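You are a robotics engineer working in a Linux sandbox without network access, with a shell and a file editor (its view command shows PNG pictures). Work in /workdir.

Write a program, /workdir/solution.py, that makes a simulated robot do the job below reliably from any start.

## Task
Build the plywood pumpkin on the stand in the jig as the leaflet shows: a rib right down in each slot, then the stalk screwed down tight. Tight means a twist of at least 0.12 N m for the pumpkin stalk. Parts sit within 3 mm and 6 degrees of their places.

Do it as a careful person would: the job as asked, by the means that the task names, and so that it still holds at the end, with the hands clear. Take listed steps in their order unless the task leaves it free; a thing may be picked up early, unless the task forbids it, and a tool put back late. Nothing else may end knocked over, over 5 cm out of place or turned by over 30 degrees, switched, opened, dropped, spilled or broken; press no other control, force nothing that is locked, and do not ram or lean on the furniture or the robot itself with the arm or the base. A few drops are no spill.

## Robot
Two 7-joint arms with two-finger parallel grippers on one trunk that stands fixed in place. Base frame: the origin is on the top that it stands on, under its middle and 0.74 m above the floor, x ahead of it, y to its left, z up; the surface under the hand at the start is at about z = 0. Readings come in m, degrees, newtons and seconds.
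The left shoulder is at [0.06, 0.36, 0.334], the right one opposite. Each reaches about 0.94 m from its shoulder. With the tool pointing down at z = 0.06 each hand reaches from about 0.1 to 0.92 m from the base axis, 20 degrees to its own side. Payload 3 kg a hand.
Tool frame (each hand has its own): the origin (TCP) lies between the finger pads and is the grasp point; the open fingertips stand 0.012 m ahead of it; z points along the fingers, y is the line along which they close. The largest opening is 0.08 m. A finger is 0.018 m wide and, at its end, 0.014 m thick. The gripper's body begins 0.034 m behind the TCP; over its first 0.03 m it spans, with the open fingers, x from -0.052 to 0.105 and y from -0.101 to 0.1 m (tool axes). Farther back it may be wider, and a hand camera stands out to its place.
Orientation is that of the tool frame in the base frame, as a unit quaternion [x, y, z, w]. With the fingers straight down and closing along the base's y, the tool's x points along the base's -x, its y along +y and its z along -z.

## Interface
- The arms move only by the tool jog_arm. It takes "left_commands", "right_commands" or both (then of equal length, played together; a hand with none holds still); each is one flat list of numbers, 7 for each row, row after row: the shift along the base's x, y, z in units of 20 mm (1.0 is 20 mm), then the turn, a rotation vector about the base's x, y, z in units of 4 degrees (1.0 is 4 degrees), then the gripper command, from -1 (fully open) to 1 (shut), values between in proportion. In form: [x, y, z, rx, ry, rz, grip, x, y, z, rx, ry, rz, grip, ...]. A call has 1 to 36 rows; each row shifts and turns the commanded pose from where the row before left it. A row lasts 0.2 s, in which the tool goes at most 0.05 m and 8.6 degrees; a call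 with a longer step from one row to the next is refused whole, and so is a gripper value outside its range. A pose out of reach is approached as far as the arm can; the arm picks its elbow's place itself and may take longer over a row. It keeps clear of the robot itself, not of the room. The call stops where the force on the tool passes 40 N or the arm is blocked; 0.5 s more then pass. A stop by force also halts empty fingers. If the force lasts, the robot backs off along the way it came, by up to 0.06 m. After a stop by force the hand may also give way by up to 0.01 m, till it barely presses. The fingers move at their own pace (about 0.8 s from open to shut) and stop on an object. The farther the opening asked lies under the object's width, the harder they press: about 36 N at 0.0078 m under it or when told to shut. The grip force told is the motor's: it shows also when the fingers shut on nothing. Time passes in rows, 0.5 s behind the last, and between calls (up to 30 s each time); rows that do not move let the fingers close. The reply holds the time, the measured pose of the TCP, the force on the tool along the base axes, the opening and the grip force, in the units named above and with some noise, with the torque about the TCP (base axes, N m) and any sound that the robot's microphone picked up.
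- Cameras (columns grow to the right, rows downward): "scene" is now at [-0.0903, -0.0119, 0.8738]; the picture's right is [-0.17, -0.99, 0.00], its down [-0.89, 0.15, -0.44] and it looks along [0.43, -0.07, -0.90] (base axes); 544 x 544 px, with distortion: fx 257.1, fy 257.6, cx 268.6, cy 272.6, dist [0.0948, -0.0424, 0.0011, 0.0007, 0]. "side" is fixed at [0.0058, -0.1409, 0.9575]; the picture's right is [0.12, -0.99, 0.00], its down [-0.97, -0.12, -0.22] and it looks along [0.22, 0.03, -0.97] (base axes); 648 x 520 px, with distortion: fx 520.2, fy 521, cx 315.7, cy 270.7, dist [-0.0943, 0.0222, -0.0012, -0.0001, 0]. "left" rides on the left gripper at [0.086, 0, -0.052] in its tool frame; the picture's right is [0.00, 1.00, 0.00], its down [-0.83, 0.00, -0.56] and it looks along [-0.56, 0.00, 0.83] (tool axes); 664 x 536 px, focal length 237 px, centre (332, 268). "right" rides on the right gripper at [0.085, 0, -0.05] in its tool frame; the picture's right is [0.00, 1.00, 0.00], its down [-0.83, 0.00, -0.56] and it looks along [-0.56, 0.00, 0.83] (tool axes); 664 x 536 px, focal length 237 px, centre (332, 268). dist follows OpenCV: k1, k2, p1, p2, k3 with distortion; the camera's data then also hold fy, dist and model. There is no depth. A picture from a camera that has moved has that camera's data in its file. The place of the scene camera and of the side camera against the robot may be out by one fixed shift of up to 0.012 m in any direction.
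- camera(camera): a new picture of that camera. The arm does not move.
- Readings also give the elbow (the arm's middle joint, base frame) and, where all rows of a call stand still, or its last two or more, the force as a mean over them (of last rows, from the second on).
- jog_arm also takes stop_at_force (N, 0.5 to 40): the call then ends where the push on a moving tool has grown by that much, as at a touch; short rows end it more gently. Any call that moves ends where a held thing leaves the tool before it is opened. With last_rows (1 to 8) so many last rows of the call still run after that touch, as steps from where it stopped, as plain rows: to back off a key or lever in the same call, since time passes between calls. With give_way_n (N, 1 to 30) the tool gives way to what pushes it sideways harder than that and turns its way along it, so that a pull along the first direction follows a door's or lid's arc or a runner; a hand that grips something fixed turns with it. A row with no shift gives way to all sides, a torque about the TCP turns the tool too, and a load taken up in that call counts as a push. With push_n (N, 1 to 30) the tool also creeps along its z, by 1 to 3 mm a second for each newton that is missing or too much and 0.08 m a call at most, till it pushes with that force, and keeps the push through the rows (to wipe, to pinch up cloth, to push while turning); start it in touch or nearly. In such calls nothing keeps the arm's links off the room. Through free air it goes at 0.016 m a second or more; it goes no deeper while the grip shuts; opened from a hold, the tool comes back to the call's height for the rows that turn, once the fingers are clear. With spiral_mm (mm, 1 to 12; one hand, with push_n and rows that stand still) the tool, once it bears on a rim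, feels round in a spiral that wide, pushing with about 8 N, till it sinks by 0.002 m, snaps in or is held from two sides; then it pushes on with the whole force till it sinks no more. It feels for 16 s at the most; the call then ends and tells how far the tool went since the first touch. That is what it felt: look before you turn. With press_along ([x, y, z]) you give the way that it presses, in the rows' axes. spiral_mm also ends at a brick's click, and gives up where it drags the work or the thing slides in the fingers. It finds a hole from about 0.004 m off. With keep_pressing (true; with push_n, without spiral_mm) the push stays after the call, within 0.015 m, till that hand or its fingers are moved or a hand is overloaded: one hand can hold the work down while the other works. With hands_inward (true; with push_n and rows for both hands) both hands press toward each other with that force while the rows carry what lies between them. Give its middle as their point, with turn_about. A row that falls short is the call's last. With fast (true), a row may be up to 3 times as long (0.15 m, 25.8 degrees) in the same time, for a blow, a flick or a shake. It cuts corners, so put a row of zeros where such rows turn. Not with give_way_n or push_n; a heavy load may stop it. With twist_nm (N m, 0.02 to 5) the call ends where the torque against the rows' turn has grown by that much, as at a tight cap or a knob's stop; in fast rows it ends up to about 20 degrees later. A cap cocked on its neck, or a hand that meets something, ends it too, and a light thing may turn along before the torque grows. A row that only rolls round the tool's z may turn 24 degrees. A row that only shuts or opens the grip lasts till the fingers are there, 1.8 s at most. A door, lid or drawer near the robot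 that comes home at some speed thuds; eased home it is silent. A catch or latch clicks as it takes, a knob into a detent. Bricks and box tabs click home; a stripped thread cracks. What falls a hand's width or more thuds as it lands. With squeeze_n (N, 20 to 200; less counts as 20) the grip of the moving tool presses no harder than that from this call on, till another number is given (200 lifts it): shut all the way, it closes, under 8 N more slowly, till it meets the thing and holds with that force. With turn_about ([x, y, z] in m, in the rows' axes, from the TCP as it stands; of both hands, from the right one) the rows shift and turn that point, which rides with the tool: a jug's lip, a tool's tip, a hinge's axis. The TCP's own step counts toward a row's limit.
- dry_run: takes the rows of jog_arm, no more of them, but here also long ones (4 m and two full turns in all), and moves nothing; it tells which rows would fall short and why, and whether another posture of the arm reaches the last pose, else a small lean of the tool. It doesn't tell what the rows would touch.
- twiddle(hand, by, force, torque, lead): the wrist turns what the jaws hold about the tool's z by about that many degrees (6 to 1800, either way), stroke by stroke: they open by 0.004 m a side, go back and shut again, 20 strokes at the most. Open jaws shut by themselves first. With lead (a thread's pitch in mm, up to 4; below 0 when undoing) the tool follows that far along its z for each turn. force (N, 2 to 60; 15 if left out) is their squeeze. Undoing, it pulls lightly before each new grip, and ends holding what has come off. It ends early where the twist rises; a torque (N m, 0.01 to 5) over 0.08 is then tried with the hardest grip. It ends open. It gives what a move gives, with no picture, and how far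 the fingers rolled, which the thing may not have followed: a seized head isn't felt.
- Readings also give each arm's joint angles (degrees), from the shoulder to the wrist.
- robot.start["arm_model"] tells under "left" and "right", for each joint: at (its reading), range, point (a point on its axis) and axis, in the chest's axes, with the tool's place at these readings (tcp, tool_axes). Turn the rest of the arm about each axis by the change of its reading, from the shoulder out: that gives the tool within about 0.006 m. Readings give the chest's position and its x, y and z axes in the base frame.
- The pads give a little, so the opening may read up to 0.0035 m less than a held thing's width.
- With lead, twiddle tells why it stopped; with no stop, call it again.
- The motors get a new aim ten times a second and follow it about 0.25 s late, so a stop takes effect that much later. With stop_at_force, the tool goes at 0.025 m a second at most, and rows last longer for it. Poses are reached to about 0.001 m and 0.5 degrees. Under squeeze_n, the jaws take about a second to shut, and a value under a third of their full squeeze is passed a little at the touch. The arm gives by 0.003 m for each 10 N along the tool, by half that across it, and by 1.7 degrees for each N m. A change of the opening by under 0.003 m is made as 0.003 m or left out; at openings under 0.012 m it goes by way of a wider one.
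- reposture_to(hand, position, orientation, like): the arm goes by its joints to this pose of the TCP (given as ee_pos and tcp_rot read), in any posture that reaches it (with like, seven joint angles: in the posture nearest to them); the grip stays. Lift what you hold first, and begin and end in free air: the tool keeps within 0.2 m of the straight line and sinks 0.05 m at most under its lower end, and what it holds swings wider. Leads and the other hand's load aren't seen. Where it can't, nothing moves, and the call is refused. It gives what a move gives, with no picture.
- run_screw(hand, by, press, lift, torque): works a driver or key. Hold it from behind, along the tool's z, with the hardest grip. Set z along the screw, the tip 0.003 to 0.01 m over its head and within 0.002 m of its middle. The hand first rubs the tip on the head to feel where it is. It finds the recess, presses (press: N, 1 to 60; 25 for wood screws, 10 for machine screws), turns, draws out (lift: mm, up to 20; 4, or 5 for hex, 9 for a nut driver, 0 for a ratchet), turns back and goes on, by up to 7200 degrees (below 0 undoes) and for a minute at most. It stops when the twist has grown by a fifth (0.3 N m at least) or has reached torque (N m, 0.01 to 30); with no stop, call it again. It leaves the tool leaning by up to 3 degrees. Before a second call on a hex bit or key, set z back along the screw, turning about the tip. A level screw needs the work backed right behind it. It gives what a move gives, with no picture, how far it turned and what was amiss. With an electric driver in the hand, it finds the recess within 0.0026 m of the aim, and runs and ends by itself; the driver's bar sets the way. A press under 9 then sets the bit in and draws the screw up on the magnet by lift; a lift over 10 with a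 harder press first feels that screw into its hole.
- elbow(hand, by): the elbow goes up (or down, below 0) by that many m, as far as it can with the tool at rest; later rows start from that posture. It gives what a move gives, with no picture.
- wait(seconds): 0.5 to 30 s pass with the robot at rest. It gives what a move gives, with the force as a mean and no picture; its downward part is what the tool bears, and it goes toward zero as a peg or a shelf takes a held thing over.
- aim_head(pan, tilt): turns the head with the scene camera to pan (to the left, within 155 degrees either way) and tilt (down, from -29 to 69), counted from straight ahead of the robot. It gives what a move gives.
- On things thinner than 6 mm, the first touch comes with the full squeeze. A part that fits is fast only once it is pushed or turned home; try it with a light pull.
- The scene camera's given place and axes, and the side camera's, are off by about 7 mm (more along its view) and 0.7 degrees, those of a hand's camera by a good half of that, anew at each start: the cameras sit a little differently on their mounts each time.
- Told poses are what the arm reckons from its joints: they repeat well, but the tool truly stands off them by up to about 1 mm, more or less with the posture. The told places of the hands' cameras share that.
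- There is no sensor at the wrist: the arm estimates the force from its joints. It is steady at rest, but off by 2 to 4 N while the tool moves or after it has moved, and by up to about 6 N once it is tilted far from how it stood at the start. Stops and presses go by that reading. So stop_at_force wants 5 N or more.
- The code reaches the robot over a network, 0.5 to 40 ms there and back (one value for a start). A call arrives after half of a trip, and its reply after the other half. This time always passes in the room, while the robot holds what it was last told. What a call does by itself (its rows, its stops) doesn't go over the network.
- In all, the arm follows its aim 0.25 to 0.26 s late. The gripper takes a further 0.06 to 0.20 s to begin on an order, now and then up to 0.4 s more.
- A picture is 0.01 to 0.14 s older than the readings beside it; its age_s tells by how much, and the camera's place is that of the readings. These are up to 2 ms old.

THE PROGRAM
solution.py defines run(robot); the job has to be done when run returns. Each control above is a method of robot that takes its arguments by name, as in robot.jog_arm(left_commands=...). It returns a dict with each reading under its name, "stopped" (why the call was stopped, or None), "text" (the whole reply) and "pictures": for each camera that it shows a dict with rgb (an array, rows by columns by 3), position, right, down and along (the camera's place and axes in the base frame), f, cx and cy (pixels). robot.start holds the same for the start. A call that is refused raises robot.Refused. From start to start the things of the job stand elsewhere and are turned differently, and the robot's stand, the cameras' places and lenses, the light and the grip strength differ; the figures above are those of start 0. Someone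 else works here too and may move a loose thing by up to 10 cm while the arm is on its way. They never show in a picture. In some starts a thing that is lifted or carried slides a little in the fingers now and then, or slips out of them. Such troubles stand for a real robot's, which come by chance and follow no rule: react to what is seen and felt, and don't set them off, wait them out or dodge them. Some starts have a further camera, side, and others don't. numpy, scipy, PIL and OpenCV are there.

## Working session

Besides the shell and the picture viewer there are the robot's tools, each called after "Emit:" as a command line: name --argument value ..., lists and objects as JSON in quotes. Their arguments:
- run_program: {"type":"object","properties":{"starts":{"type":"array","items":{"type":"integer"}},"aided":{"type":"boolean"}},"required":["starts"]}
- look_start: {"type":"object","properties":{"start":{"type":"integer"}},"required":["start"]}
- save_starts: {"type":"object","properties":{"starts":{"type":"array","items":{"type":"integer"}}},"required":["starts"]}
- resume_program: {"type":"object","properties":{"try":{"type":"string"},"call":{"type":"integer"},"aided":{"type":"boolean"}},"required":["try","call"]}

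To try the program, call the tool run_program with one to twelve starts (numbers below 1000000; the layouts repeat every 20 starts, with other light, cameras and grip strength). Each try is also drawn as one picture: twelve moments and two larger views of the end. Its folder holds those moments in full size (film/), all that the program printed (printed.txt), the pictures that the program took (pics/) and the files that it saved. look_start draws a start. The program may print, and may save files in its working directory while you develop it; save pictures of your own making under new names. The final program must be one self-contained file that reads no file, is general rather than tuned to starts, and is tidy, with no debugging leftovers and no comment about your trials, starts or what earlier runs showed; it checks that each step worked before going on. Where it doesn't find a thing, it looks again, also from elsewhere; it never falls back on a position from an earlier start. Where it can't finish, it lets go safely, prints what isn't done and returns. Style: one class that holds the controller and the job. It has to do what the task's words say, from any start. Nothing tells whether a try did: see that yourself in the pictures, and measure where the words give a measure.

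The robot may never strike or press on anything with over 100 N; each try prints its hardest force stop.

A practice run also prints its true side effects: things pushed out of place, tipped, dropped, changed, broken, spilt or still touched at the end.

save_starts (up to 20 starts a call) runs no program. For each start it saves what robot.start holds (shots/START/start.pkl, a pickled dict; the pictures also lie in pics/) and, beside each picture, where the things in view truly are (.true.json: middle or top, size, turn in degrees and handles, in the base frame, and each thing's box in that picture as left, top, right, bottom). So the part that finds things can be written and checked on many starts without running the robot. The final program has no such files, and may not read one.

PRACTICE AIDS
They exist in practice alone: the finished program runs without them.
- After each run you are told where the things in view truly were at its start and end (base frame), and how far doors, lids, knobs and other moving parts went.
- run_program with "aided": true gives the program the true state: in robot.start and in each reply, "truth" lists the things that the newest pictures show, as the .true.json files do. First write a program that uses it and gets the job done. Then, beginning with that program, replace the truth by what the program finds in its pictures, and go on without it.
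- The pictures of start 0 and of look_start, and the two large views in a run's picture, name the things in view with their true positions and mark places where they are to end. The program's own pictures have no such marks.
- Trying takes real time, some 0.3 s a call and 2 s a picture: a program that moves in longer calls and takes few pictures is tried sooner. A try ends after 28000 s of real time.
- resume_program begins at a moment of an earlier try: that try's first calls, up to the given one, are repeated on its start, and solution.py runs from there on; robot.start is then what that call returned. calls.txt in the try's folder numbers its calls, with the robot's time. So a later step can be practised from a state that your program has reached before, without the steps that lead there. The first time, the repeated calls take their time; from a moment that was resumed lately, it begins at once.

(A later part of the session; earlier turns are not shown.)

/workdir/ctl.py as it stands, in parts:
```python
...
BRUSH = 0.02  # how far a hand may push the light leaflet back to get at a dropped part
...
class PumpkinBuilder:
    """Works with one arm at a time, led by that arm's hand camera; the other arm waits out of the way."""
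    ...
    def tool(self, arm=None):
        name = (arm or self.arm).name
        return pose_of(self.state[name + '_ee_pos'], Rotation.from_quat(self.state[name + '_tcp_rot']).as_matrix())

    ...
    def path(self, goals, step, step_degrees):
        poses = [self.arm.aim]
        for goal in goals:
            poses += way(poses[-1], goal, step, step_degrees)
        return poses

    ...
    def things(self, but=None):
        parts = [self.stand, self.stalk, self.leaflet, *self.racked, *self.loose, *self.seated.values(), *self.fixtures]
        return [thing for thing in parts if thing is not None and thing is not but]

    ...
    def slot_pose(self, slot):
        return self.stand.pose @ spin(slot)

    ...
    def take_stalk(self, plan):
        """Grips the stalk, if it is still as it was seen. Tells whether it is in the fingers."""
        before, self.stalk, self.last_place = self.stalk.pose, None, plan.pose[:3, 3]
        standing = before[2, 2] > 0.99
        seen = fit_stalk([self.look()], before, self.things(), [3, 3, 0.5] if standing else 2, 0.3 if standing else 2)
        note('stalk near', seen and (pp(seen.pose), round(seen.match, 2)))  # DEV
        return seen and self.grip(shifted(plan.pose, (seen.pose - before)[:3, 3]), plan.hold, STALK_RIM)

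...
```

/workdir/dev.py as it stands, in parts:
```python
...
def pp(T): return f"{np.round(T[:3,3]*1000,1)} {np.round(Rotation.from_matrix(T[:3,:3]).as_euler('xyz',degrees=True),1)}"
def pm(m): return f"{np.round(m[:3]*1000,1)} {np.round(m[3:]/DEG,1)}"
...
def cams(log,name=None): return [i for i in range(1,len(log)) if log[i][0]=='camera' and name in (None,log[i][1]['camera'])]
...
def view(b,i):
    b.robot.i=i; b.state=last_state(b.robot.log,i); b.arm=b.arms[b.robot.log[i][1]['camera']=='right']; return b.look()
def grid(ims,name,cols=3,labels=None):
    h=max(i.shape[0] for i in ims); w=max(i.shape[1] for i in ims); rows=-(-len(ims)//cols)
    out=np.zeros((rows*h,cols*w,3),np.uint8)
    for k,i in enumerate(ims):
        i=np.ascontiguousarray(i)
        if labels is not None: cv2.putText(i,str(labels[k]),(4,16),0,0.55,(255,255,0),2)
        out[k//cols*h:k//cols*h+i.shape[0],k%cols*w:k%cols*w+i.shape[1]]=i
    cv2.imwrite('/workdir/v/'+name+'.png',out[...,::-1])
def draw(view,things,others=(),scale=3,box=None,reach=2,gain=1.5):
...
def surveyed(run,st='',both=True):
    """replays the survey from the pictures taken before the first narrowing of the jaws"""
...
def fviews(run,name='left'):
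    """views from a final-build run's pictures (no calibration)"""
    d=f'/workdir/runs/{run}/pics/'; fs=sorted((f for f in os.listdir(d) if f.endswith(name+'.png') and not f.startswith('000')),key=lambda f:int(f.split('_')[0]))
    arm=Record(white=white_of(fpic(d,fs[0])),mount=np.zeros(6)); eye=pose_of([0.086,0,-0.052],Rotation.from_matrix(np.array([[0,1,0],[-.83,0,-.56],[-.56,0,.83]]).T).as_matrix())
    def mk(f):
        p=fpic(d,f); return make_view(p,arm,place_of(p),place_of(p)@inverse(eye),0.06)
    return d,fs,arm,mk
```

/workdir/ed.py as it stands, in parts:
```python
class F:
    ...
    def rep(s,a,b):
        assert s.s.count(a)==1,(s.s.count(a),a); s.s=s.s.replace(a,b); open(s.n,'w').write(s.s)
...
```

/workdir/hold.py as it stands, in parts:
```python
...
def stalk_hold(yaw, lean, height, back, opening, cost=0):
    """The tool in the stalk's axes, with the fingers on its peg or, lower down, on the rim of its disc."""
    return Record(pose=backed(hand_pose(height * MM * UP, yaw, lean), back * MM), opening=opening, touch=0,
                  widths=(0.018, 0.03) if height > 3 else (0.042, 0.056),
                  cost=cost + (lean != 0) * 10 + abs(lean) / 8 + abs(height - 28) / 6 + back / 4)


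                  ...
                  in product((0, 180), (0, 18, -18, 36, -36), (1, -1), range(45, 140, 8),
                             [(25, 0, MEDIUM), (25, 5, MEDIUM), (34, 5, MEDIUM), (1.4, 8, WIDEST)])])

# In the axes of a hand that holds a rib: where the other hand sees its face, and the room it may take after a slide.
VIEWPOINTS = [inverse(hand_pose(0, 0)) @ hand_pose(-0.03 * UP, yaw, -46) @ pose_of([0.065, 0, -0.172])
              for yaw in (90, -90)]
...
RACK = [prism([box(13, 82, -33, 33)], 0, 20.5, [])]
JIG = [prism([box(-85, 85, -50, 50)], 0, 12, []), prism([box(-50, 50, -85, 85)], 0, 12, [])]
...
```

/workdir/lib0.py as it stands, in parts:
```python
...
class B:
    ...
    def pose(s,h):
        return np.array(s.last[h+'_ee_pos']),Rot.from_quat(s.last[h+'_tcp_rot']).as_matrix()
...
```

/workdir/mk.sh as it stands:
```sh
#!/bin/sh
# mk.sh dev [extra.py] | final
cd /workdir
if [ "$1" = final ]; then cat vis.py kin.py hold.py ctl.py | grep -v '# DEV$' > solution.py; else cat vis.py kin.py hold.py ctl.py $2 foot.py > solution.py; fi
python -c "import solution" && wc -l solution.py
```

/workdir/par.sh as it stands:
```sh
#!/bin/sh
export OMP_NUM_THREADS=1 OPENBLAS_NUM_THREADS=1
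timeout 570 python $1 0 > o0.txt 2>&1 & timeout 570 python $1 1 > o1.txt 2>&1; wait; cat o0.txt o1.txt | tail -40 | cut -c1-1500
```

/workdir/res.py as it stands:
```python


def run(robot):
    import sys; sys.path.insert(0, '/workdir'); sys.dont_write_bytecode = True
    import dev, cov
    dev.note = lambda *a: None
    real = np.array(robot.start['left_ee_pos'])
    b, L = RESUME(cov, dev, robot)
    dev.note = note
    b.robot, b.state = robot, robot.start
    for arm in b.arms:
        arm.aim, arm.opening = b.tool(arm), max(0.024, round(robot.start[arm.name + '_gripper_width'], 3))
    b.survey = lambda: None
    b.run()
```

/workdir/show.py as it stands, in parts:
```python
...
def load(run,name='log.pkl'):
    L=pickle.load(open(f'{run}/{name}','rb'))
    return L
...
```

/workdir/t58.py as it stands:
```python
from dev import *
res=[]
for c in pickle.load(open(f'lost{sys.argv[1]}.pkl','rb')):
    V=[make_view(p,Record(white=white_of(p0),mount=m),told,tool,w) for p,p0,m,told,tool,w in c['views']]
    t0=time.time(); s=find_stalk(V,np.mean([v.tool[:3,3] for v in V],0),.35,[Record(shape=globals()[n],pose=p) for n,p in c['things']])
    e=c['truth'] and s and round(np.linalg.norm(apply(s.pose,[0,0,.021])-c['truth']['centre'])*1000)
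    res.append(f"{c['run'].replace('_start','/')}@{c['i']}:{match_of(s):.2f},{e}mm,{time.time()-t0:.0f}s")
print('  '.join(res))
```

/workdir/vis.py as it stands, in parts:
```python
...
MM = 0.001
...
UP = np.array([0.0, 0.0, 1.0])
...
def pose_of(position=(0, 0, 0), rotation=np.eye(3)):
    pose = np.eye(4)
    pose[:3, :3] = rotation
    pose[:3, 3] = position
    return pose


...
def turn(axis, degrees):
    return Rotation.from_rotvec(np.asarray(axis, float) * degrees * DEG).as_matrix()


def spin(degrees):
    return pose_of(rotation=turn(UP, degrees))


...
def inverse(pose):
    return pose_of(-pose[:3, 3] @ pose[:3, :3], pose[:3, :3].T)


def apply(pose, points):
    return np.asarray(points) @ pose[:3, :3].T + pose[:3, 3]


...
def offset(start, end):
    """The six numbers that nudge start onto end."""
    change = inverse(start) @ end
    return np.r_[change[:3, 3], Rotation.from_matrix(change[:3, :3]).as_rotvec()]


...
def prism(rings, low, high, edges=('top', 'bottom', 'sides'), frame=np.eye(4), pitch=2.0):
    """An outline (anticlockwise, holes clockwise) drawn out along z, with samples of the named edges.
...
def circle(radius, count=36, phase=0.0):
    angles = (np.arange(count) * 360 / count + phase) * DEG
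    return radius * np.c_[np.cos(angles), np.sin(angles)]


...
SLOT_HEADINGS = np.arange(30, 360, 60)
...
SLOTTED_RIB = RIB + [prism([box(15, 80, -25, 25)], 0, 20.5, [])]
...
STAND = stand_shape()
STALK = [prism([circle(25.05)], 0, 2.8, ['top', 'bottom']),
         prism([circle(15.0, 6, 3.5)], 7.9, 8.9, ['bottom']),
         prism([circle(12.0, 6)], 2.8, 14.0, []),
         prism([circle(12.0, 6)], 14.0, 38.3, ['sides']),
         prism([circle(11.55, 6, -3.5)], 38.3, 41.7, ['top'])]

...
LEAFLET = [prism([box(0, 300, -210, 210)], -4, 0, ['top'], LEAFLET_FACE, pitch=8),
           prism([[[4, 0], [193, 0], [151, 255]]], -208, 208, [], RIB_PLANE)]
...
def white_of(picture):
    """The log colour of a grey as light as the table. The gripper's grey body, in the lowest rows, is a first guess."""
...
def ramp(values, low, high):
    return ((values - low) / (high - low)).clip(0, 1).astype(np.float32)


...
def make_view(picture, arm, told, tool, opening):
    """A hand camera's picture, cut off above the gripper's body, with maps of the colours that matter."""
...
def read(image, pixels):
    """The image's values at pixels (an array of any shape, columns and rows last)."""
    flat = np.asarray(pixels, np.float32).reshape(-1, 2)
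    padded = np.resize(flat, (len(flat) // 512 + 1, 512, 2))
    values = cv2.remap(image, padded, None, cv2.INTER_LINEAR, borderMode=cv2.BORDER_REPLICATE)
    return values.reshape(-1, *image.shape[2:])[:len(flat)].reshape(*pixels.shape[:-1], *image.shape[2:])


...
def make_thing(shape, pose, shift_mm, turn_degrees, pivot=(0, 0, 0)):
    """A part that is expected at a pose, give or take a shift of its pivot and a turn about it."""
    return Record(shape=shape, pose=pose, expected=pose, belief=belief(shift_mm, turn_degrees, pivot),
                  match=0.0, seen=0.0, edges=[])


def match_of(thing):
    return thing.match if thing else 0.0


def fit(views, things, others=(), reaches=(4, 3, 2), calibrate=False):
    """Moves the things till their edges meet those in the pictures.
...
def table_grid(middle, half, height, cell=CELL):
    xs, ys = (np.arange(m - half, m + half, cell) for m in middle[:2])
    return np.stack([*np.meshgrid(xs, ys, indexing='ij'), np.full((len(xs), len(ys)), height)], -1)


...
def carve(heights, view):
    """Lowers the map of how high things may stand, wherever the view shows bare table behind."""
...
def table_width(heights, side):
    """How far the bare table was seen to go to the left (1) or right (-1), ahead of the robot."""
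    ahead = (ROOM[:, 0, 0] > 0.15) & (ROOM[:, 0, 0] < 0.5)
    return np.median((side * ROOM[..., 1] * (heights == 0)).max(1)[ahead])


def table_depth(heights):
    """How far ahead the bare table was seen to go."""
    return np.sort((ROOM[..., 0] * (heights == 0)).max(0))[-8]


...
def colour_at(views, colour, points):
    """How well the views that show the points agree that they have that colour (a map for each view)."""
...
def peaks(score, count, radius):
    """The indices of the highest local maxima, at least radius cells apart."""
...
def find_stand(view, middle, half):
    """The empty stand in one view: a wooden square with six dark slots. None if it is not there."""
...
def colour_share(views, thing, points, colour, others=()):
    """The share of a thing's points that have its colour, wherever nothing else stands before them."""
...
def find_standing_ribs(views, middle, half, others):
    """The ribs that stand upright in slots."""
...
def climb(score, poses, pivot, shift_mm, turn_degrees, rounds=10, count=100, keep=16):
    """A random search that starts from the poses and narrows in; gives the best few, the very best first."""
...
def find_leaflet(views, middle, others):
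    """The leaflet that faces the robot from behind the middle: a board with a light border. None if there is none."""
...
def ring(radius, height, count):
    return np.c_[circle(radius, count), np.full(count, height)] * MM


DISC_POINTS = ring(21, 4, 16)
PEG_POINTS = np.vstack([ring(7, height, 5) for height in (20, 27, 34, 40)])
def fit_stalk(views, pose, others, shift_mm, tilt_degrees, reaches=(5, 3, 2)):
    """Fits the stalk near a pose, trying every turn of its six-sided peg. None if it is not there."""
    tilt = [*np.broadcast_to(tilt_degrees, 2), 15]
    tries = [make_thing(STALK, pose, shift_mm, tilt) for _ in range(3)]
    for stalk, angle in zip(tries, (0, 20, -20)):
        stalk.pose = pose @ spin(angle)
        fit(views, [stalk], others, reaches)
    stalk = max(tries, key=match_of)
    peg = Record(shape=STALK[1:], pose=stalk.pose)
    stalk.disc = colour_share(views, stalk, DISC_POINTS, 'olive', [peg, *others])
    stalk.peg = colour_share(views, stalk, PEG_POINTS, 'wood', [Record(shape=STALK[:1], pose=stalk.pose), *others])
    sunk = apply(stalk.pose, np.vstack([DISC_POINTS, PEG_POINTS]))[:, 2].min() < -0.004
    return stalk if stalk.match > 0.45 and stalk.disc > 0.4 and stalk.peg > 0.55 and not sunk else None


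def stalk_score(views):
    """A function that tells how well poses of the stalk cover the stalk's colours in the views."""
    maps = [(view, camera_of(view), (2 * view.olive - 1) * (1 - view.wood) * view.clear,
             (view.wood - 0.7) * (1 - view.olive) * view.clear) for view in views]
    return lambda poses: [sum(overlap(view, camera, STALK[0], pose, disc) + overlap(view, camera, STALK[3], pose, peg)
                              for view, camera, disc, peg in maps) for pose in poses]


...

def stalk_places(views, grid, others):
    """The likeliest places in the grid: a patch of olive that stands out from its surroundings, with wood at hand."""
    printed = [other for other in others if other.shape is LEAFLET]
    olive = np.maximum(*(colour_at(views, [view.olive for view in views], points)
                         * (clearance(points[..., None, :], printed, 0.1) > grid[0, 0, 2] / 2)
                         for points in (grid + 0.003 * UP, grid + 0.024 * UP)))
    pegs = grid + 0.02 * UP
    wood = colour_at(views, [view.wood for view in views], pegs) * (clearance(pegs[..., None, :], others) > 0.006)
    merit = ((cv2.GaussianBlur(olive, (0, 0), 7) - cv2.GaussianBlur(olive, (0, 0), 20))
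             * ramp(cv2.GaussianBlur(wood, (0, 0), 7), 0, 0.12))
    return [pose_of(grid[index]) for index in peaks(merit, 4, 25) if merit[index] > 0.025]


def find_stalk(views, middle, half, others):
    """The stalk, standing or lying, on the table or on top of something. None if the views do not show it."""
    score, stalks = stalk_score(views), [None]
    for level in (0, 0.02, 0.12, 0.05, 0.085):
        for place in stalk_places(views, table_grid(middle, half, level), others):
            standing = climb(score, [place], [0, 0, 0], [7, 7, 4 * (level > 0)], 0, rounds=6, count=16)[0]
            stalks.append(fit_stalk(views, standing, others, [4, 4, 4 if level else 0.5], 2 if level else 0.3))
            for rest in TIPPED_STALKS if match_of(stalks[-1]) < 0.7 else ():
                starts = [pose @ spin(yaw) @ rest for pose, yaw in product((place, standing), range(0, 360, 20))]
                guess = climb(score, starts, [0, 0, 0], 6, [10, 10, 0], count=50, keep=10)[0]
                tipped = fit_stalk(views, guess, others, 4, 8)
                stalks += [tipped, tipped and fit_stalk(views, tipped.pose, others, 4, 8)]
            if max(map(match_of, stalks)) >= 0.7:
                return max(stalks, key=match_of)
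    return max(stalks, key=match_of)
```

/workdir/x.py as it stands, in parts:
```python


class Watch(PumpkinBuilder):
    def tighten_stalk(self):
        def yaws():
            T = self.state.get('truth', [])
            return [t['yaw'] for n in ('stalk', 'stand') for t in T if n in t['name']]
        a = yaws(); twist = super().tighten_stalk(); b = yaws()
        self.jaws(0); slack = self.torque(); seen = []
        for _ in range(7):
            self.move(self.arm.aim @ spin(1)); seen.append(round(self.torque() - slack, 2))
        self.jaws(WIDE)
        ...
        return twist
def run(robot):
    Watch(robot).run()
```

```bash
cd /workdir && cat > h203.py <<'E'
exec(open('dev.py').read())
RUN='051_start203'; d=f'/workdir/runs/{RUN}/'
calls=[l.split() for l in open(d+'calls.txt')]
cam=[int(c[0]) for c in calls if c[3]=='camera']
fs=sorted((f for f in os.listdir(d+'pics') if f.endswith('.png') and not f.startswith('000')),key=lambda f:int(f.split('_')[0]))
PIC=dict(zip(cam,fs)); MK={}; ARM={}
for n in ('left','right'): _,F,ARM[n],MK[n]=fviews(RUN,n); ARM[n].F=F
def vw(c): return MK['left' if 'left' in PIC[c] else 'right'](PIC[c])
if os.path.exists('h203.pkl'):
    ML,MR,SP,LP,RP=pickle.load(open('h203.pkl','rb')); ARM['left'].mount,ARM['right'].mount=ML,MR
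else:
    level=pose_of([0.365,-0.135,0],turn(UP,-90)); stand=make_thing(STAND,level,[20,20,.05],[.05,.05,5])
    for n,k in (('left',10),('right',6)):
        V=[MK[n](f) for f in ARM[n].F[:k]]; found=[(v,find_stand(v,level[:3,3],.12)) for v in V]; found=[(v,s) for v,s in found if s]
        for v,s in found:
            alike=s.pose if s.pose[:3,0]@level[:3,0]>0 else s.pose@spin(180); v.error=offset(v.told,level@inverse(alike)@v.told)
        V=[v for v,_ in found]; fit(V,[stand],[],reaches=(3,2,2),calibrate=True); print(n,len(V),pm(ARM[n].mount),pp(stand.pose),stand.match)
        if n=='left': RP=[r.pose for r in find_standing_ribs(V,level[:3,3],.36,[stand])]; LP=find_leaflet(V,level[:3,3],[stand]).pose
    SP=stand.pose; pickle.dump((ARM['left'].mount,ARM['right'].mount,SP,LP,RP),open('h203.pkl','wb'))
THINGS=[Record(shape=STAND,pose=SP),Record(shape=LEAFLET,pose=LP),Record(shape=JIG,pose=SP)]+[Record(shape=RACK,pose=p) for p in RP]+[Record(shape=SLOTTED_RIB,pose=SP@spin(s)) for s in SLOT_HEADINGS]
E
cat > t61.py <<'E'
exec(open('h203.py').read())
print([c for c in cam if c>270])
H=pose_of([0.112,-0.05,0.0417],turn([1,0,0],180)); ims=[]
for cs in ([275,280],[286,291],[296,301,306],[333,338,343],[367,372,377],[327],[361]):
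    V=[vw(c) for c in cs]
    t=make_thing(STALK,H,[4,4,.5],[.3,.3,15]); fit(V,[t],THINGS,(5,3,2))
    peg = Record(shape=STALK[1:], pose=t.pose)
    print(cs,pp(t.pose),round(t.match,2),round(t.seen),colour_share(V,t,DISC_POINTS,'olive',[peg,*THINGS]),colour_share(V,t,PEG_POINTS,'wood',[Record(shape=STALK[:1],pose=t.pose),*THINGS]))
    ims+=[draw(v,[t],THINGS,scale=220) for v in V]
    if len(cs)>1: t0=time.time(); s=find_stalk(V,H[:3,3]*[1,1,0],.35,THINGS); print('     found',s and (pp(s.pose),round(s.match,2)),round(time.time()-t0))
grid(ims,'a',6)
E
python t61.py
```

```text
left 10 [12.1 12.5 -3.7] [-0.5  1.1  0.9] [ 352.8 -124.3   -0. ] [ -0.    0.  -26.2] 0.17215671935525692Traceback (most recent call last):
  File "/workdir/t61.py", line 1, in <module>
    exec(open('h203.py').read())
    ~~~~^^^^^^^^^^^^^^^^^^^^^^^^
  File "<string>", line 18, in <module>
  File "<string>", line 584, in find_standing_ribs
  File "<string>", line 376, in fit
ValueError: need at least one array to concatenate
```

View /workdir/v/a.png

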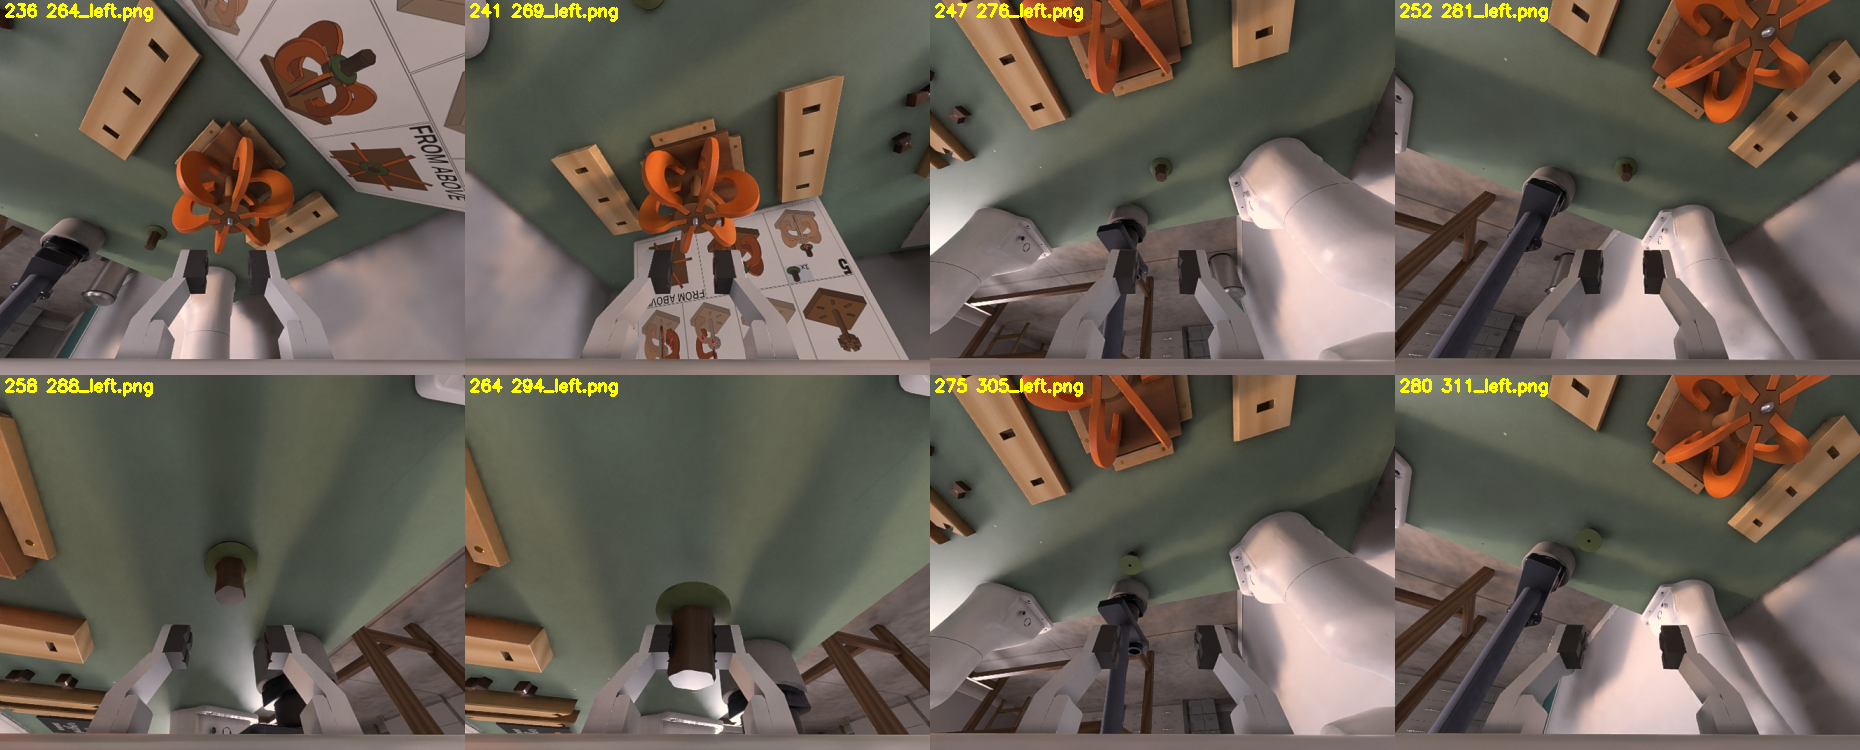

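```bash
cd /workdir && grep -n "find_standing_ribs\|fit(" ctl.py vis.py | cut -c1-170; sed -i 's/turn(UP,-90)); stand/turn(UP,0)); stand/' h203.py && python t61.py
```

```text
ctl.py:357:        fit(views, [stand], [*self.things(but=self.stand), *also])
ctl.py:374:            fit(views, [leaflet], self.things(but=self.leaflet), reaches=(12, 8, 6, 4, 3, 2))
ctl.py:401:        self.racked = find_standing_ribs(views, middle, 0.36, [self.stand])
ctl.py:402:        fit(views, self.things(), reaches=(2, 2), calibrate=True)
ctl.py:429:        fit(views, [self.stand], self.racked, reaches=(3, 2, 2), calibrate=True)
ctl.py:581:        fit(views, [rib], self.things())
ctl.py:653:        fit([view], [rib], self.things())
ctl.py:681:            fit([view], [seen], self.things(), reaches=(5, 3, 2, 2))
ctl.py:751:        fit([view], [firm], self.things(), reaches=(3, 2, 2))
ctl.py:752:        fit([view], [loose], self.things(), reaches=(5, 3, 2, 2))
ctl.py:803:                fit([own], [rib], self.things(), reaches=(8, 5, 3, 2))
vis.py:357:def fit(views, things, others=(), reaches=(4, 3, 2), calibrate=False):
vis.py:540:        fit([view], stands[-1:], reaches=(4, 3, 2, 2))
vis.py:566:def find_standing_ribs(views, middle, half, others):
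vis.py:582:        fit(views, ribs[-1:], others, reaches=(6, 4, 3))
vis.py:584:    fit(views, ribs, others, reaches=(3, 2))
vis.py:630:    fit(views, [leaflet], others, reaches=(6, 4, 3, 2))
vis.py:697:        fit(views, [rib], others, reaches)
vis.py:700:            fit(views, [rib], others, reaches)
vis.py:741:        fit(views, [stalk], others, reaches)
left 10 [ 2.3 -6.   1.8] [-0.2  0.1 -0.2] [ 365.3 -134.6    0. ] [ 0.  -0.   0.1] 0.9222686572924517
right 6 [-2.1 -2.3  0.3] [0.2 0.1 0.2] [ 364.6 -134.7    0. ] [-0.  -0.  -0.2] 0.8569934092665937
[275, 280, 286, 291, 296, 301, 306, 311, 316, 321, 327, 333, 338, 343, 349, 354, 361, 367, 372, 377, 382, 387, 392, 397, 403, 408, 415, 421, 426, 431, 437, 442, 447, 452, 457, 463, 469, 474, 479, 485, 490, 495, 500, 505, 512, 518, 523, 528, 533, 538, 543, 548, 553, 558, 564, 570, 575, 580, 585, 590, 595, 600, 605, 610, 617, 624, 631, 639, 645, 650, 655, 660, 665, 670, 675, 680, 685, 692, 698, 703, 708, 714, 719, 724, 729, 734, 740, 746, 751, 756, 762, 767, 772, 777, 782, 788, 794, 799, 804, 810, 815, 820, 825, 830, 836]
[275, 280] [111.8 -49.7  41.6] [-180.   -0.  -11.] 0.88 135 0.8486548457826887 0.2495371831787957
     found None 18
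[286, 291] [111.9 -49.7  41.7] [-180.     0.     0.8] 0.81 133 0.6824455759355 0.4322305768728256
     found None 17
[296, 301, 306] [111.8 -50.   41.6] [-180.     0.1   -7.2] 0.77 132 0.6348939430168165 0.8868479439190455
     found ('[110.4 -49.9  41.5] [177.7  -0.4  86.1]', 0.83) 20
[333, 338, 343] [111.8 -49.6  41.5] [180.   -0.1 -14.9] 0.9 196 0.8550157617120182 0.003656446933746338
     found None 15
[367, 372, 377] [111.5 -49.3  41.6] [-180.    -0.1   -2.8] 0.89 193 0.9411764705882353 0.0
     found None 16
[327] [111.8 -49.5  41.6] [-180.    -0.     1.3] 0.93 70 0.8421052631578947 0.0
[361] [111.  -49.6  42. ] [-180.    0.   -0.] 0.94 72 0.831336404147901 0.0
```

View /workdir/v/a.png

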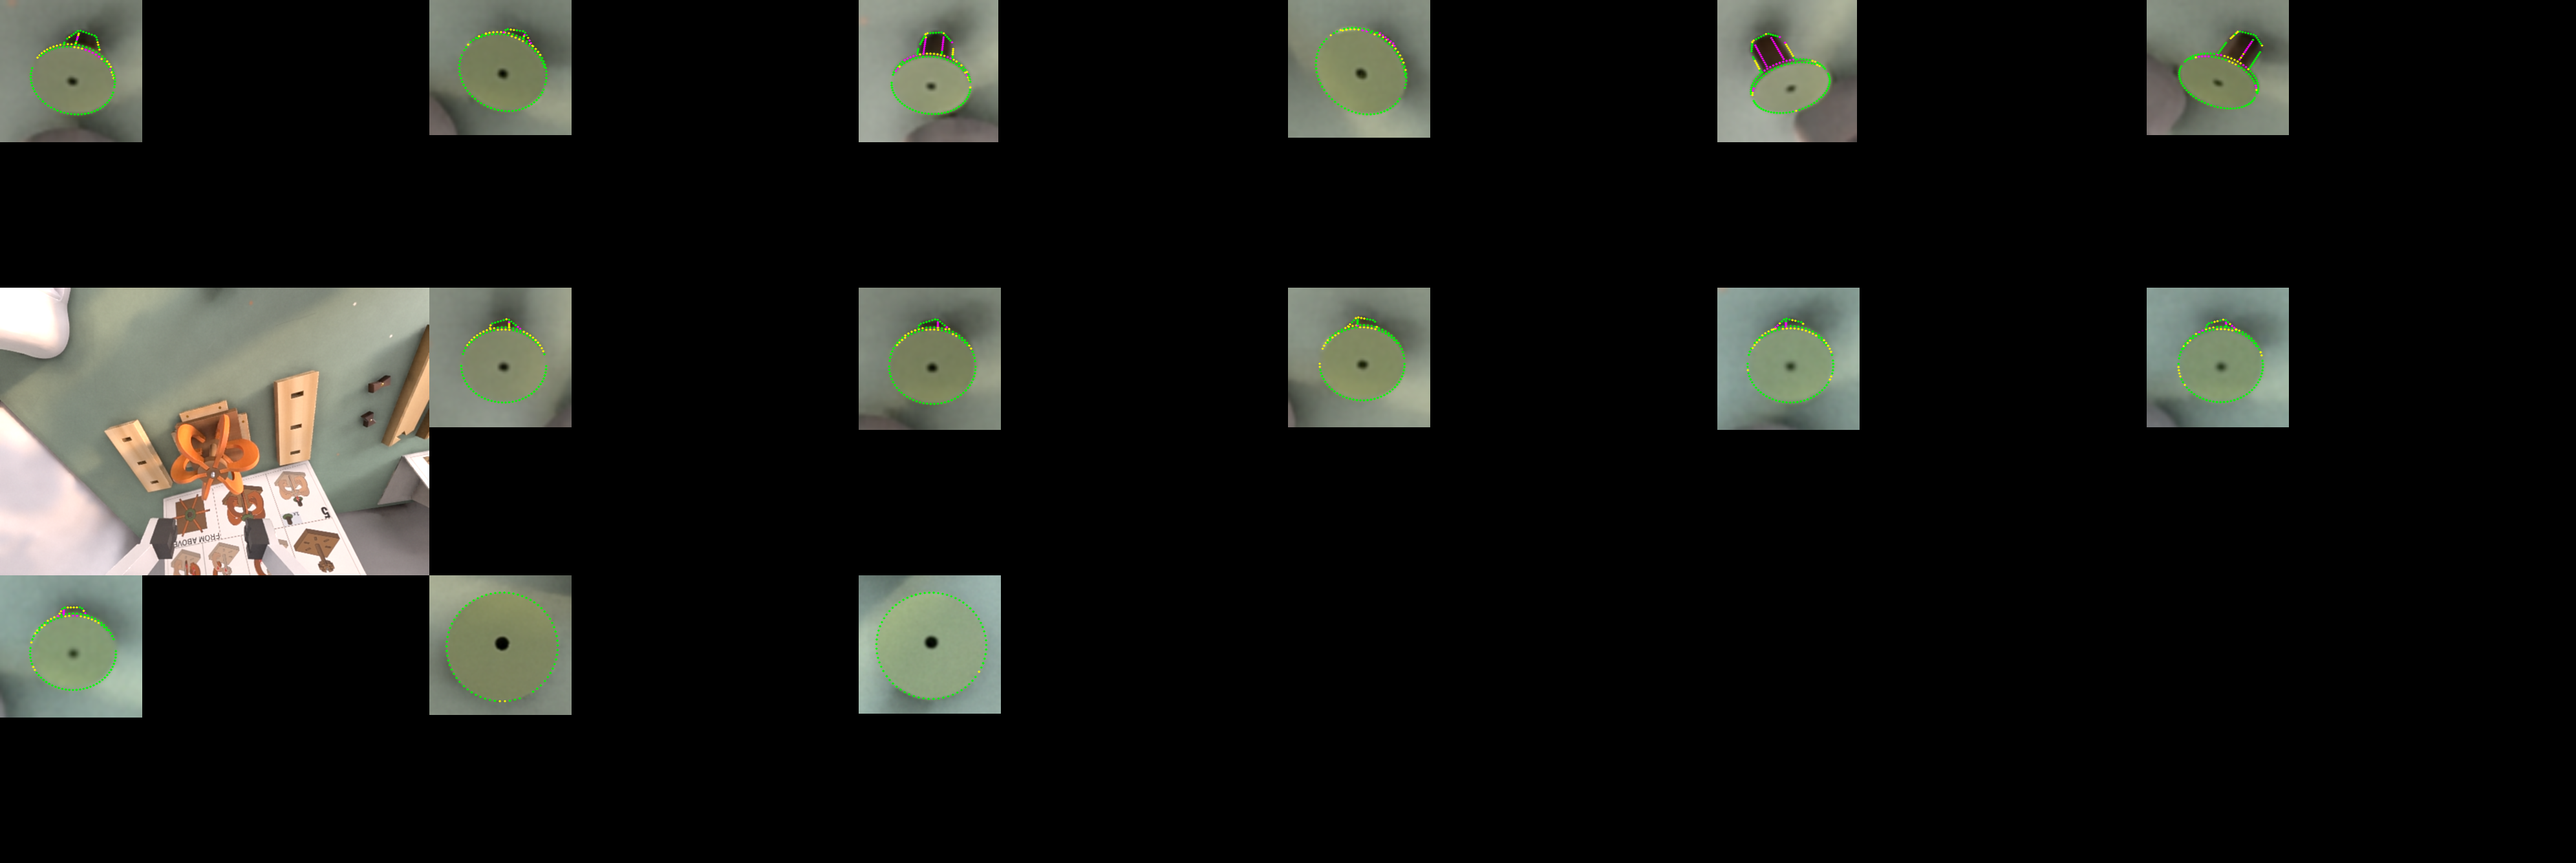

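```bash
cd /workdir && cat > e20.py <<'E'
from ed import F
v=F('vis.py')
v.rep('''    peg = Record(shape=STALK[1:], pose=stalk.pose)
    stalk.disc = colour_share(views, stalk, DISC_POINTS, 'olive', [peg, *others])
    stalk.peg = colour_share(views, stalk, PEG_POINTS, 'wood', [Record(shape=STALK[:1], pose=stalk.pose), *others])
    sunk = apply(stalk.pose, np.vstack([DISC_POINTS, PEG_POINTS]))[:, 2].min() < -0.004
    return stalk if stalk.match > 0.45 and stalk.disc > 0.4 and stalk.peg > 0.55 and not sunk else None
''','''    disc, peg = (Record(shape=shape, pose=stalk.pose) for shape in (STALK[:1], STALK[1:]))
    shows_disc = colour_share(views, stalk, DISC_POINTS, 'olive', [peg, *others]) > 0.4
    shows_peg = colour_share(views, stalk, PEG_POINTS, 'wood', [disc, *others]) > 0.55
    upturned = (stalk.pose[2, 2] < -0.9 and stalk.match > 0.65  # its disc then hides its peg
                and colour_share(views, stalk, ring(9, 0, 16), 'olive', others) > 0.5)
    sunk = apply(stalk.pose, np.vstack([DISC_POINTS, PEG_POINTS]))[:, 2].min() < -0.004
    return stalk if stalk.match > 0.45 and shows_disc and (shows_peg or upturned) and not sunk else None
''')
v.rep('''def stalk_places(views, grid, others):
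''','''def standing_out(image):
    """How much each place of a map stands out from its surroundings, at the size of the stalk's disc."""
    return cv2.GaussianBlur(image, (0, 0), 7) - cv2.GaussianBlur(image, (0, 0), 20)


def stalk_places(views, grid, others):
''')
v.rep('''    merit = ((cv2.GaussianBlur(olive, (0, 0), 7) - cv2.GaussianBlur(olive, (0, 0), 20))
             * ramp(cv2.GaussianBlur(wood, (0, 0), 7), 0, 0.12))
''','''    merit = standing_out(olive) * ramp(cv2.GaussianBlur(wood, (0, 0), 7), 0, 0.12)
''')
v.rep('''def find_stalk(views, middle, half, others):
    """The stalk, standing or lying, on the table or on top of something. None if the views do not show it."""
    score, stalks = stalk_score(views), [None]
''','''def find_upturned_stalk(views, middle, half, others):
    """The stalk standing on its head on the table. None if the views do not show that."""
    grid = table_grid(middle, half, STALK_HEIGHT)
    merit = standing_out(colour_at(views, [view.olive for view in views], grid))
    places = [pose_of(grid[index], turn([1, 0, 0], 180)) for index in peaks(merit, 3, 25)]
    guess = climb(stalk_score(views), places, [0, 0, 0], [5, 5, 0], 0, rounds=6, count=24, keep=3)[0]
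    return fit_stalk(views, guess, others, [4, 4, 0.5], 0.3)


def find_stalk(views, middle, half, others):
    """The stalk, any way up, on the table or on top of something. None if the views do not show it."""
    score, stalks = stalk_score(views), [find_upturned_stalk(views, middle, half, others)]
    if match_of(stalks[0]) >= 0.7:
        return stalks[0]
''')
v.rep('''STALK = [prism([circle(25.05)]''','''STALK_HEIGHT = 41.7 * MM
STALK = [prism([circle(25.05)]''')
v.rep('''38.3, 41.7, ['top'])]''','''38.3, STALK_HEIGHT / MM, ['top'])]''')
h=F('hold.py')
h.rep('''(34, 5, MEDIUM), (1.4, 8, WIDEST)])])
''','''(34, 5, MEDIUM), (1.4, 8, WIDEST)])]
               + [stalk_hold(yaw, lean, 1.4, 0, WIDEST) for yaw, lean
                  in product(range(0, 360, 20), (145, -145, 162, -162))])
''')
c=F('ctl.py')
c.rep("standing = before[2, 2] > 0.99","standing = abs(before[2, 2]) > 0.99")
E
python e20.py; cat ed.py; grep -n "\.disc\|\.peg" vis.py ctl.py hold.py
cat > t61.py <<'E'
exec(open('h203.py').read())
H=pose_of([0.112,-0.05,0.0417],turn([1,0,0],180))
C=[c for c in cam if c>270]
for cs in ([275,280],[286,291],[296,301,306],[311,316,321],[333,338,343],[367,372,377],[382,387,392],[397,403,408],[247,252],[231,236,241]):
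    V=[vw(c) for c in cs]
    t0=time.time(); s=find_stalk(V,[.2,-.1,0],.35,THINGS); print(cs,'found',s and (pp(s.pose),round(s.match,2)),round(time.time()-t0))
for c in (327,361,415,463,512,564,617,624,631,639,692,740,788,836):
    s=fit_stalk([vw(c)],H,THINGS,[3,3,.5],.3); print(c,s and (pp(s.pose),round(s.match,2)))
E
python t61.py
```

```text
class F:
    def __init__(s,n): s.n=n; s.s=open(n).read()
    def rep(s,a,b):
        assert s.s.count(a)==1,(s.s.count(a),a); s.s=s.s.replace(a,b); open(s.n,'w').write(s.s)
    def between(s,a,b,new):
        i=s.s.index(a); j=s.s.index(b,i); s.s=s.s[:i]+new+s.s[j:]; open(s.n,'w').write(s.s)
[275, 280] found ('[111.8 -49.7  41.6] [-180.    -0.    -8.4]', 0.89) 0
[286, 291] found ('[112.  -49.7  41.7] [-180.    -0.     8.5]', 0.83) 0
[296, 301, 306] found ('[112.  -50.   41.7] [-180.     0.    19.9]', 0.82) 0
[311, 316, 321] found ('[111.7 -49.8  41.5] [-180.     0.    16.5]', 0.83) 0
[333, 338, 343] found ('[111.8 -49.6  41.5] [180.   -0.1 -16.3]', 0.92) 0
[367, 372, 377] found ('[111.5 -49.3  41.6] [-180.    -0.1   -4.9]', 0.89) 0
[382, 387, 392] found ('[111.2 -48.8  41.6] [180.   -0.   18.1]', 0.85) 0
[397, 403, 408] found ('[109.5 -47.6  41.8] [-180.    0.   23.]', 0.69) 22
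[247, 252] found ('[ 126.7 -123.1    0. ] [-0.  -0.   7.9]', 0.91) 1
[231, 236, 241] found ('[ 126.5 -123.8   -0.2] [-0.  -0.   6.8]', 0.89) 1
327 ('[111.8 -49.5  41.6] [-180.    -0.     1.2]', 0.93)
361 ('[111.  -49.6  42. ] [-180.    0.   -0.]', 0.94)
415 None
463 ('[111.5 -49.5  41.6] [180.   -0.    1.4]', 0.94)
512 ('[111.5 -49.7  42.1] [-180.     0.     0.2]', 0.93)
564 ('[111.3 -49.7  42. ] [-180.     0.     0.5]', 0.94)
617 ('[112.  -49.8  41.8] [-180.    -0.    11.2]', 0.76)
624 ('[112.1 -49.6  41.7] [180.    0.  -16.1]', 0.8)
631 ('[112.1 -49.6  41.7] [180.    0.  -14.3]', 0.78)
639 ('[111.5 -49.8  41.9] [180.    0.  -15.7]', 0.93)
692 ('[111.6 -49.3  41.7] [180.   -0.  -13.3]', 0.94)
740 ('[111.6 -49.5  41.7] [-180.     0.    -0.1]', 0.94)
788 ('[111.9 -49.7  41.8] [-180.     0.    -0.7]', 0.94)
836 ('[111.5 -49.2  41.5] [180.   -0.    1.3]', 0.94)
```

```bash
cd /workdir && cat > t62.py <<'E'
exec(open('h203.py').read())
H=pose_of([0.112,-0.05,0.0417],turn([1,0,0],180)); ims=[]
for cs in ([415],[397,403,408],[327]):
    V=[vw(c) for c in cs]
    t=make_thing(STALK,H,[3,3,.5],[.3,.3,15]); fit(V,[t],THINGS,(5,3,2))
    peg = Record(shape=STALK[1:], pose=t.pose)
    print(cs,pp(t.pose),round(t.match,2),round(t.seen),colour_share(V,t,DISC_POINTS,'olive',[peg,*THINGS]),colour_share(V,t,ring(9,0,16),'olive',THINGS))
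    if len(cs)==1: ims+=[V[0].rgb.astype(np.uint8),np.repeat((V[0].olive*255).astype(np.uint8)[...,None],3,2)]
grid(ims,'a',2)
E
python t62.py
```

```text
[415] [112.  -50.   41.7] [180.   0.   0.] 0.0 0 0.0 0.0
[397, 403, 408] [109.7 -48.1  41.9] [-180.     0.1   -0.3] 0.49 69 0.540933663907804 0.4425871497706363
[327] [111.8 -49.5  41.6] [-180.    -0.     1.2] 0.93 70 0.8421052631578947 0.8421052631578947
```

View /workdir/v/a.png

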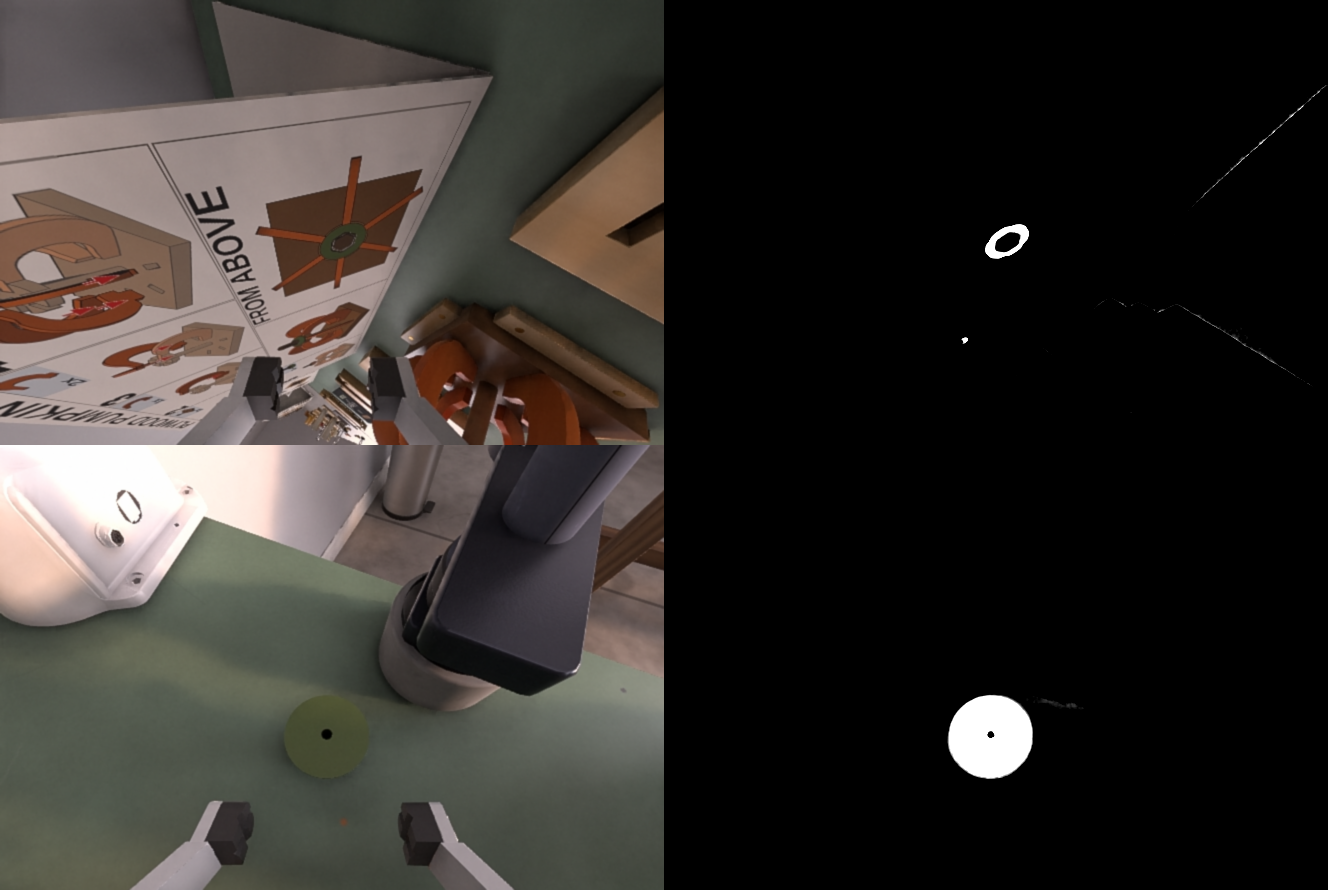

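```bash
cd /workdir && cat > t63.py <<'E'
from dev import *
import dev
dev.note=lambda *a:None
res=[]
for c in pickle.load(open(f'lost{sys.argv[1]}.pkl','rb')):
    V=[make_view(p,Record(white=white_of(p0),mount=m),told,tool,w) for p,p0,m,told,tool,w in c['views']]
    s=find_upturned_stalk(V,np.mean([v.tool[:3,3] for v in V],0),.35,[Record(shape=globals()[n],pose=p) for n,p in c['things']])
    res.append(f"{match_of(s):.2f}")
runs=sorted(glob.glob('runs/050_*'))[int(sys.argv[1])::2]
for r in runs:
    b,L=surveyed('050',r.split('_')[1],False)
    res.append(f"\n{r} {pp(b.stalk.pose)} {b.stalk.match:.2f}")
    V=[view(b,i) for i in cams(L,'left')[10:]]
    res.append(str(sum(bool(find_upturned_stalk(V[k:k+3],[.25,-.1,0],.35,b.things(but=b.stalk))) for k in range(0,len(V)-2,2)))+f'/{len(V)//2}')
print('  '.join(res))
E
./par.sh t63.py
```

```text
0.00  0.00  0.00  0.00  0.00  0.00  0.00  0.00  0.00  0.00  0.92  0.00  0.00  0.00  0.00  0.00  0.00  0.00  0.00  
runs/050_start1004 [ 185.3 -217.2   -0.5] [-0.  -0.1 -4.4] 0.86  0/16  
runs/050_start1020 [ 170.3 -247.6   -0.4] [  0.1   0.  -23.2] 0.91  0/14  
runs/050_start1049 [ 172.5 -221.3   -0.3] [-0.  -0.1 15. ] 0.90  0/16  
runs/050_start1054 [ 230.1 -311.3   -0.5] [ 0.1 -0.   3.4] 0.90  0/17  
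runs/050_start1069 [ 172.4 -221.9   -0.3] [-0.  -0.  15.2] 0.91  0/18  
runs/050_start1087 [ 169.5 -175.5   -0.5] [  0.1  -0.  -32.1] 0.90  0/17
0.00  0.00  0.00  0.00  0.00  0.00  0.00  0.00  0.00  0.00  0.00  0.00  0.00  0.00  0.00  
runs/050_start1013 [ 162.2 -212.3   -0.3] [-0.  -0.1 -4.1] 0.91  0/17  
runs/050_start1038 [ 180.1 -258.7   -0.2] [  0.1   0.  -14.9] 0.90  0/19  
runs/050_start1053 [ 163.1 -212.4   -0.8] [ 0.  -0.1 -9.6] 0.87  0/18  
runs/050_start1055 [ 142.2 -159.9   -0.5] [-0.  -0.2 19.8] 0.90  0/15  
runs/050_start1085 [ 190.2 -218.6   -0.5] [-0.1 -0.1 10.6] 0.90  0/14  
runs/050_start127 [ 169.8 -174.2   -0.6] [  0.2  -0.1 -32. ] 0.89  0/20
```

```bash
cd /workdir && ./par.sh t58.py; cat cov.py | head -40
```

```text
023/63@469:0.87,1mm,1s  025/65@1017:0.84,2mm,2s  026/68@374:0.75,Nonemm,1s  026/68@488:0.58,Nonemm,15s  027/3@537:0.81,0mm,13s  027/67@498:0.83,1mm,14s  031/10@510:0.82,1mm,3s  031/5@501:0.00,Nonemm,17s  031/7@443:0.91,0mm,1s  032/10@541:0.84,1mm,2s  032/10@639:0.92,1mm,0s  032/12@525:0.84,1mm,15s  032/12@552:0.84,1mm,16s  032/8@745:0.92,1mm,3s  034/0@464:0.86,1mm,5s  034/15@437:0.81,1mm,3s  034/17@463:0.85,1mm,3s  041/112@275:0.85,1mm,3s  041/112@413:0.88,1mm,1s
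025/62@524:0.84,1mm,1s  025/66@758:0.89,1mm,1s  027/19@588:0.88,1mm,15s  027/65@684:0.89,1mm,2s  027/8@576:0.81,1mm,2s  031/2@604:0.82,1mm,2s  031/6@575:0.86,2mm,2s  031/8@858:0.86,1mm,5s  032/11@574:0.85,1mm,1s  032/13@462:0.87,1mm,3s  032/13@553:0.90,1mm,1s  032/9@446:0.80,1mm,3s  034/14@690:0.85,0mm,3s  034/16@498:0.84,1mm,3s  034/18@580:0.75,1mm,3s
from dev import *
import sys
def P(s):
    v=[float(x) for x in s.replace('[',' ').replace(']',' ').split()]
    return pose_of(np.array(v[:3])*MM,Rotation.from_euler('xyz',v[3:],degrees=True).as_matrix())
def setup(run,st,seated,keep):
    b,L=surveyed(run,st)
    b.racked=[r for r in b.racked if keep(r)]
    for s in seated: b.seated[s]=Record(shape=SLOTTED_RIB,pose=b.slot_pose(s))
    return b,L
if __name__=='__main__':
    print(len(HAND_BODY))
    b,L=setup('023','62',[30,90,150],lambda r:r.pose[1,3]<-0.2 and r.pose[0,3]<0.4)
    for i in cams(L):
        if 175<i<=212: view(b,i)
    b.state=L[3][2] if 'left_ee_pos' in L[3][2] else b.state
    rib=Record(shape=RIB,pose=P('[ 406.5 -117.1 40.8] [96.9 17.6 -8. ]')); b.loose=[rib]
    t=time.time(); pl=b.loose_plans(rib); print(time.time()-t)
    b,L=setup('023','65',[30,90,150,330,270],lambda r:False)
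    for i in cams(L):
        if 424<i<=467: view(b,i)
    rib=Record(shape=RIB,pose=P('[ 56.1 -259.7 4.2] [90 0 49.9]')); b.loose=[rib]
    pl=b.loose_plans(rib)
    for p in sorted(pl,key=lambda p:p.cost)[:8]: print(p.arm.name,round(p.cost,1),pp(p.pose@p.hold.pose))
```

```bash
cd /workdir && python - <<'E'
from dev import *
for k in '01':
    for c in pickle.load(open(f'lost{k}.pkl','rb')):
        if c['i']==639: print(c['run'],c['truth'])
E
cat > r3.py <<'E'
def RESUME(cov, dev, robot):
    import os; here = os.getcwd(); os.chdir('/workdir'); g = {}
    exec(open('h203.py').read(), g)
    b = PumpkinBuilder(robot)
    for arm in b.arms: arm.mount = g['ARM'][arm.name].mount
    for c in g['cam']:
        if c < 270 and (c < 100 or c > 225): carve(b.heights, g['vw'](c))
    os.chdir(here)
    b.stand = make_thing(STAND, g['SP'], 1, 1); b.leaflet = make_thing(LEAFLET, g['LP'], 1, 1)
    b.leaflet_limit = Record(shape=LEAFLET, pose=b.leaflet.pose @ pose_of([BRUSH, 0, 0]))
    b.fixtures = [Record(shape=RACK, pose=p) for p in g['RP']] + [Record(shape=JIG, pose=g['SP'])]
    for s in SLOT_HEADINGS: b.seated[int(s)] = Record(shape=SLOTTED_RIB, pose=b.slot_pose(s))
    b.room_ahead = max(b.room_ahead, table_depth(b.heights) - 0.01)
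    for arm in b.arms: arm.elbow_room = max(arm.elbow_room, table_width(b.heights, arm.side) - 0.05)
    b.last_place = np.array([0.13, -0.12, 0]); b.set_ribs = lambda: None
    return b, None
E
cat res.py r3.py > x.py; ./mk.sh dev x.py
```

```text
032_start10 {'name': 'pumpkin stalk', 'centre': [0.209, -0.146, 0.021], 'size': [0.05, 0.05, 0.042], 'yaw': -105.0, 'tilt': 180, 'foot_top_z': [0.0, 0.042]}
2294 solution.py
```

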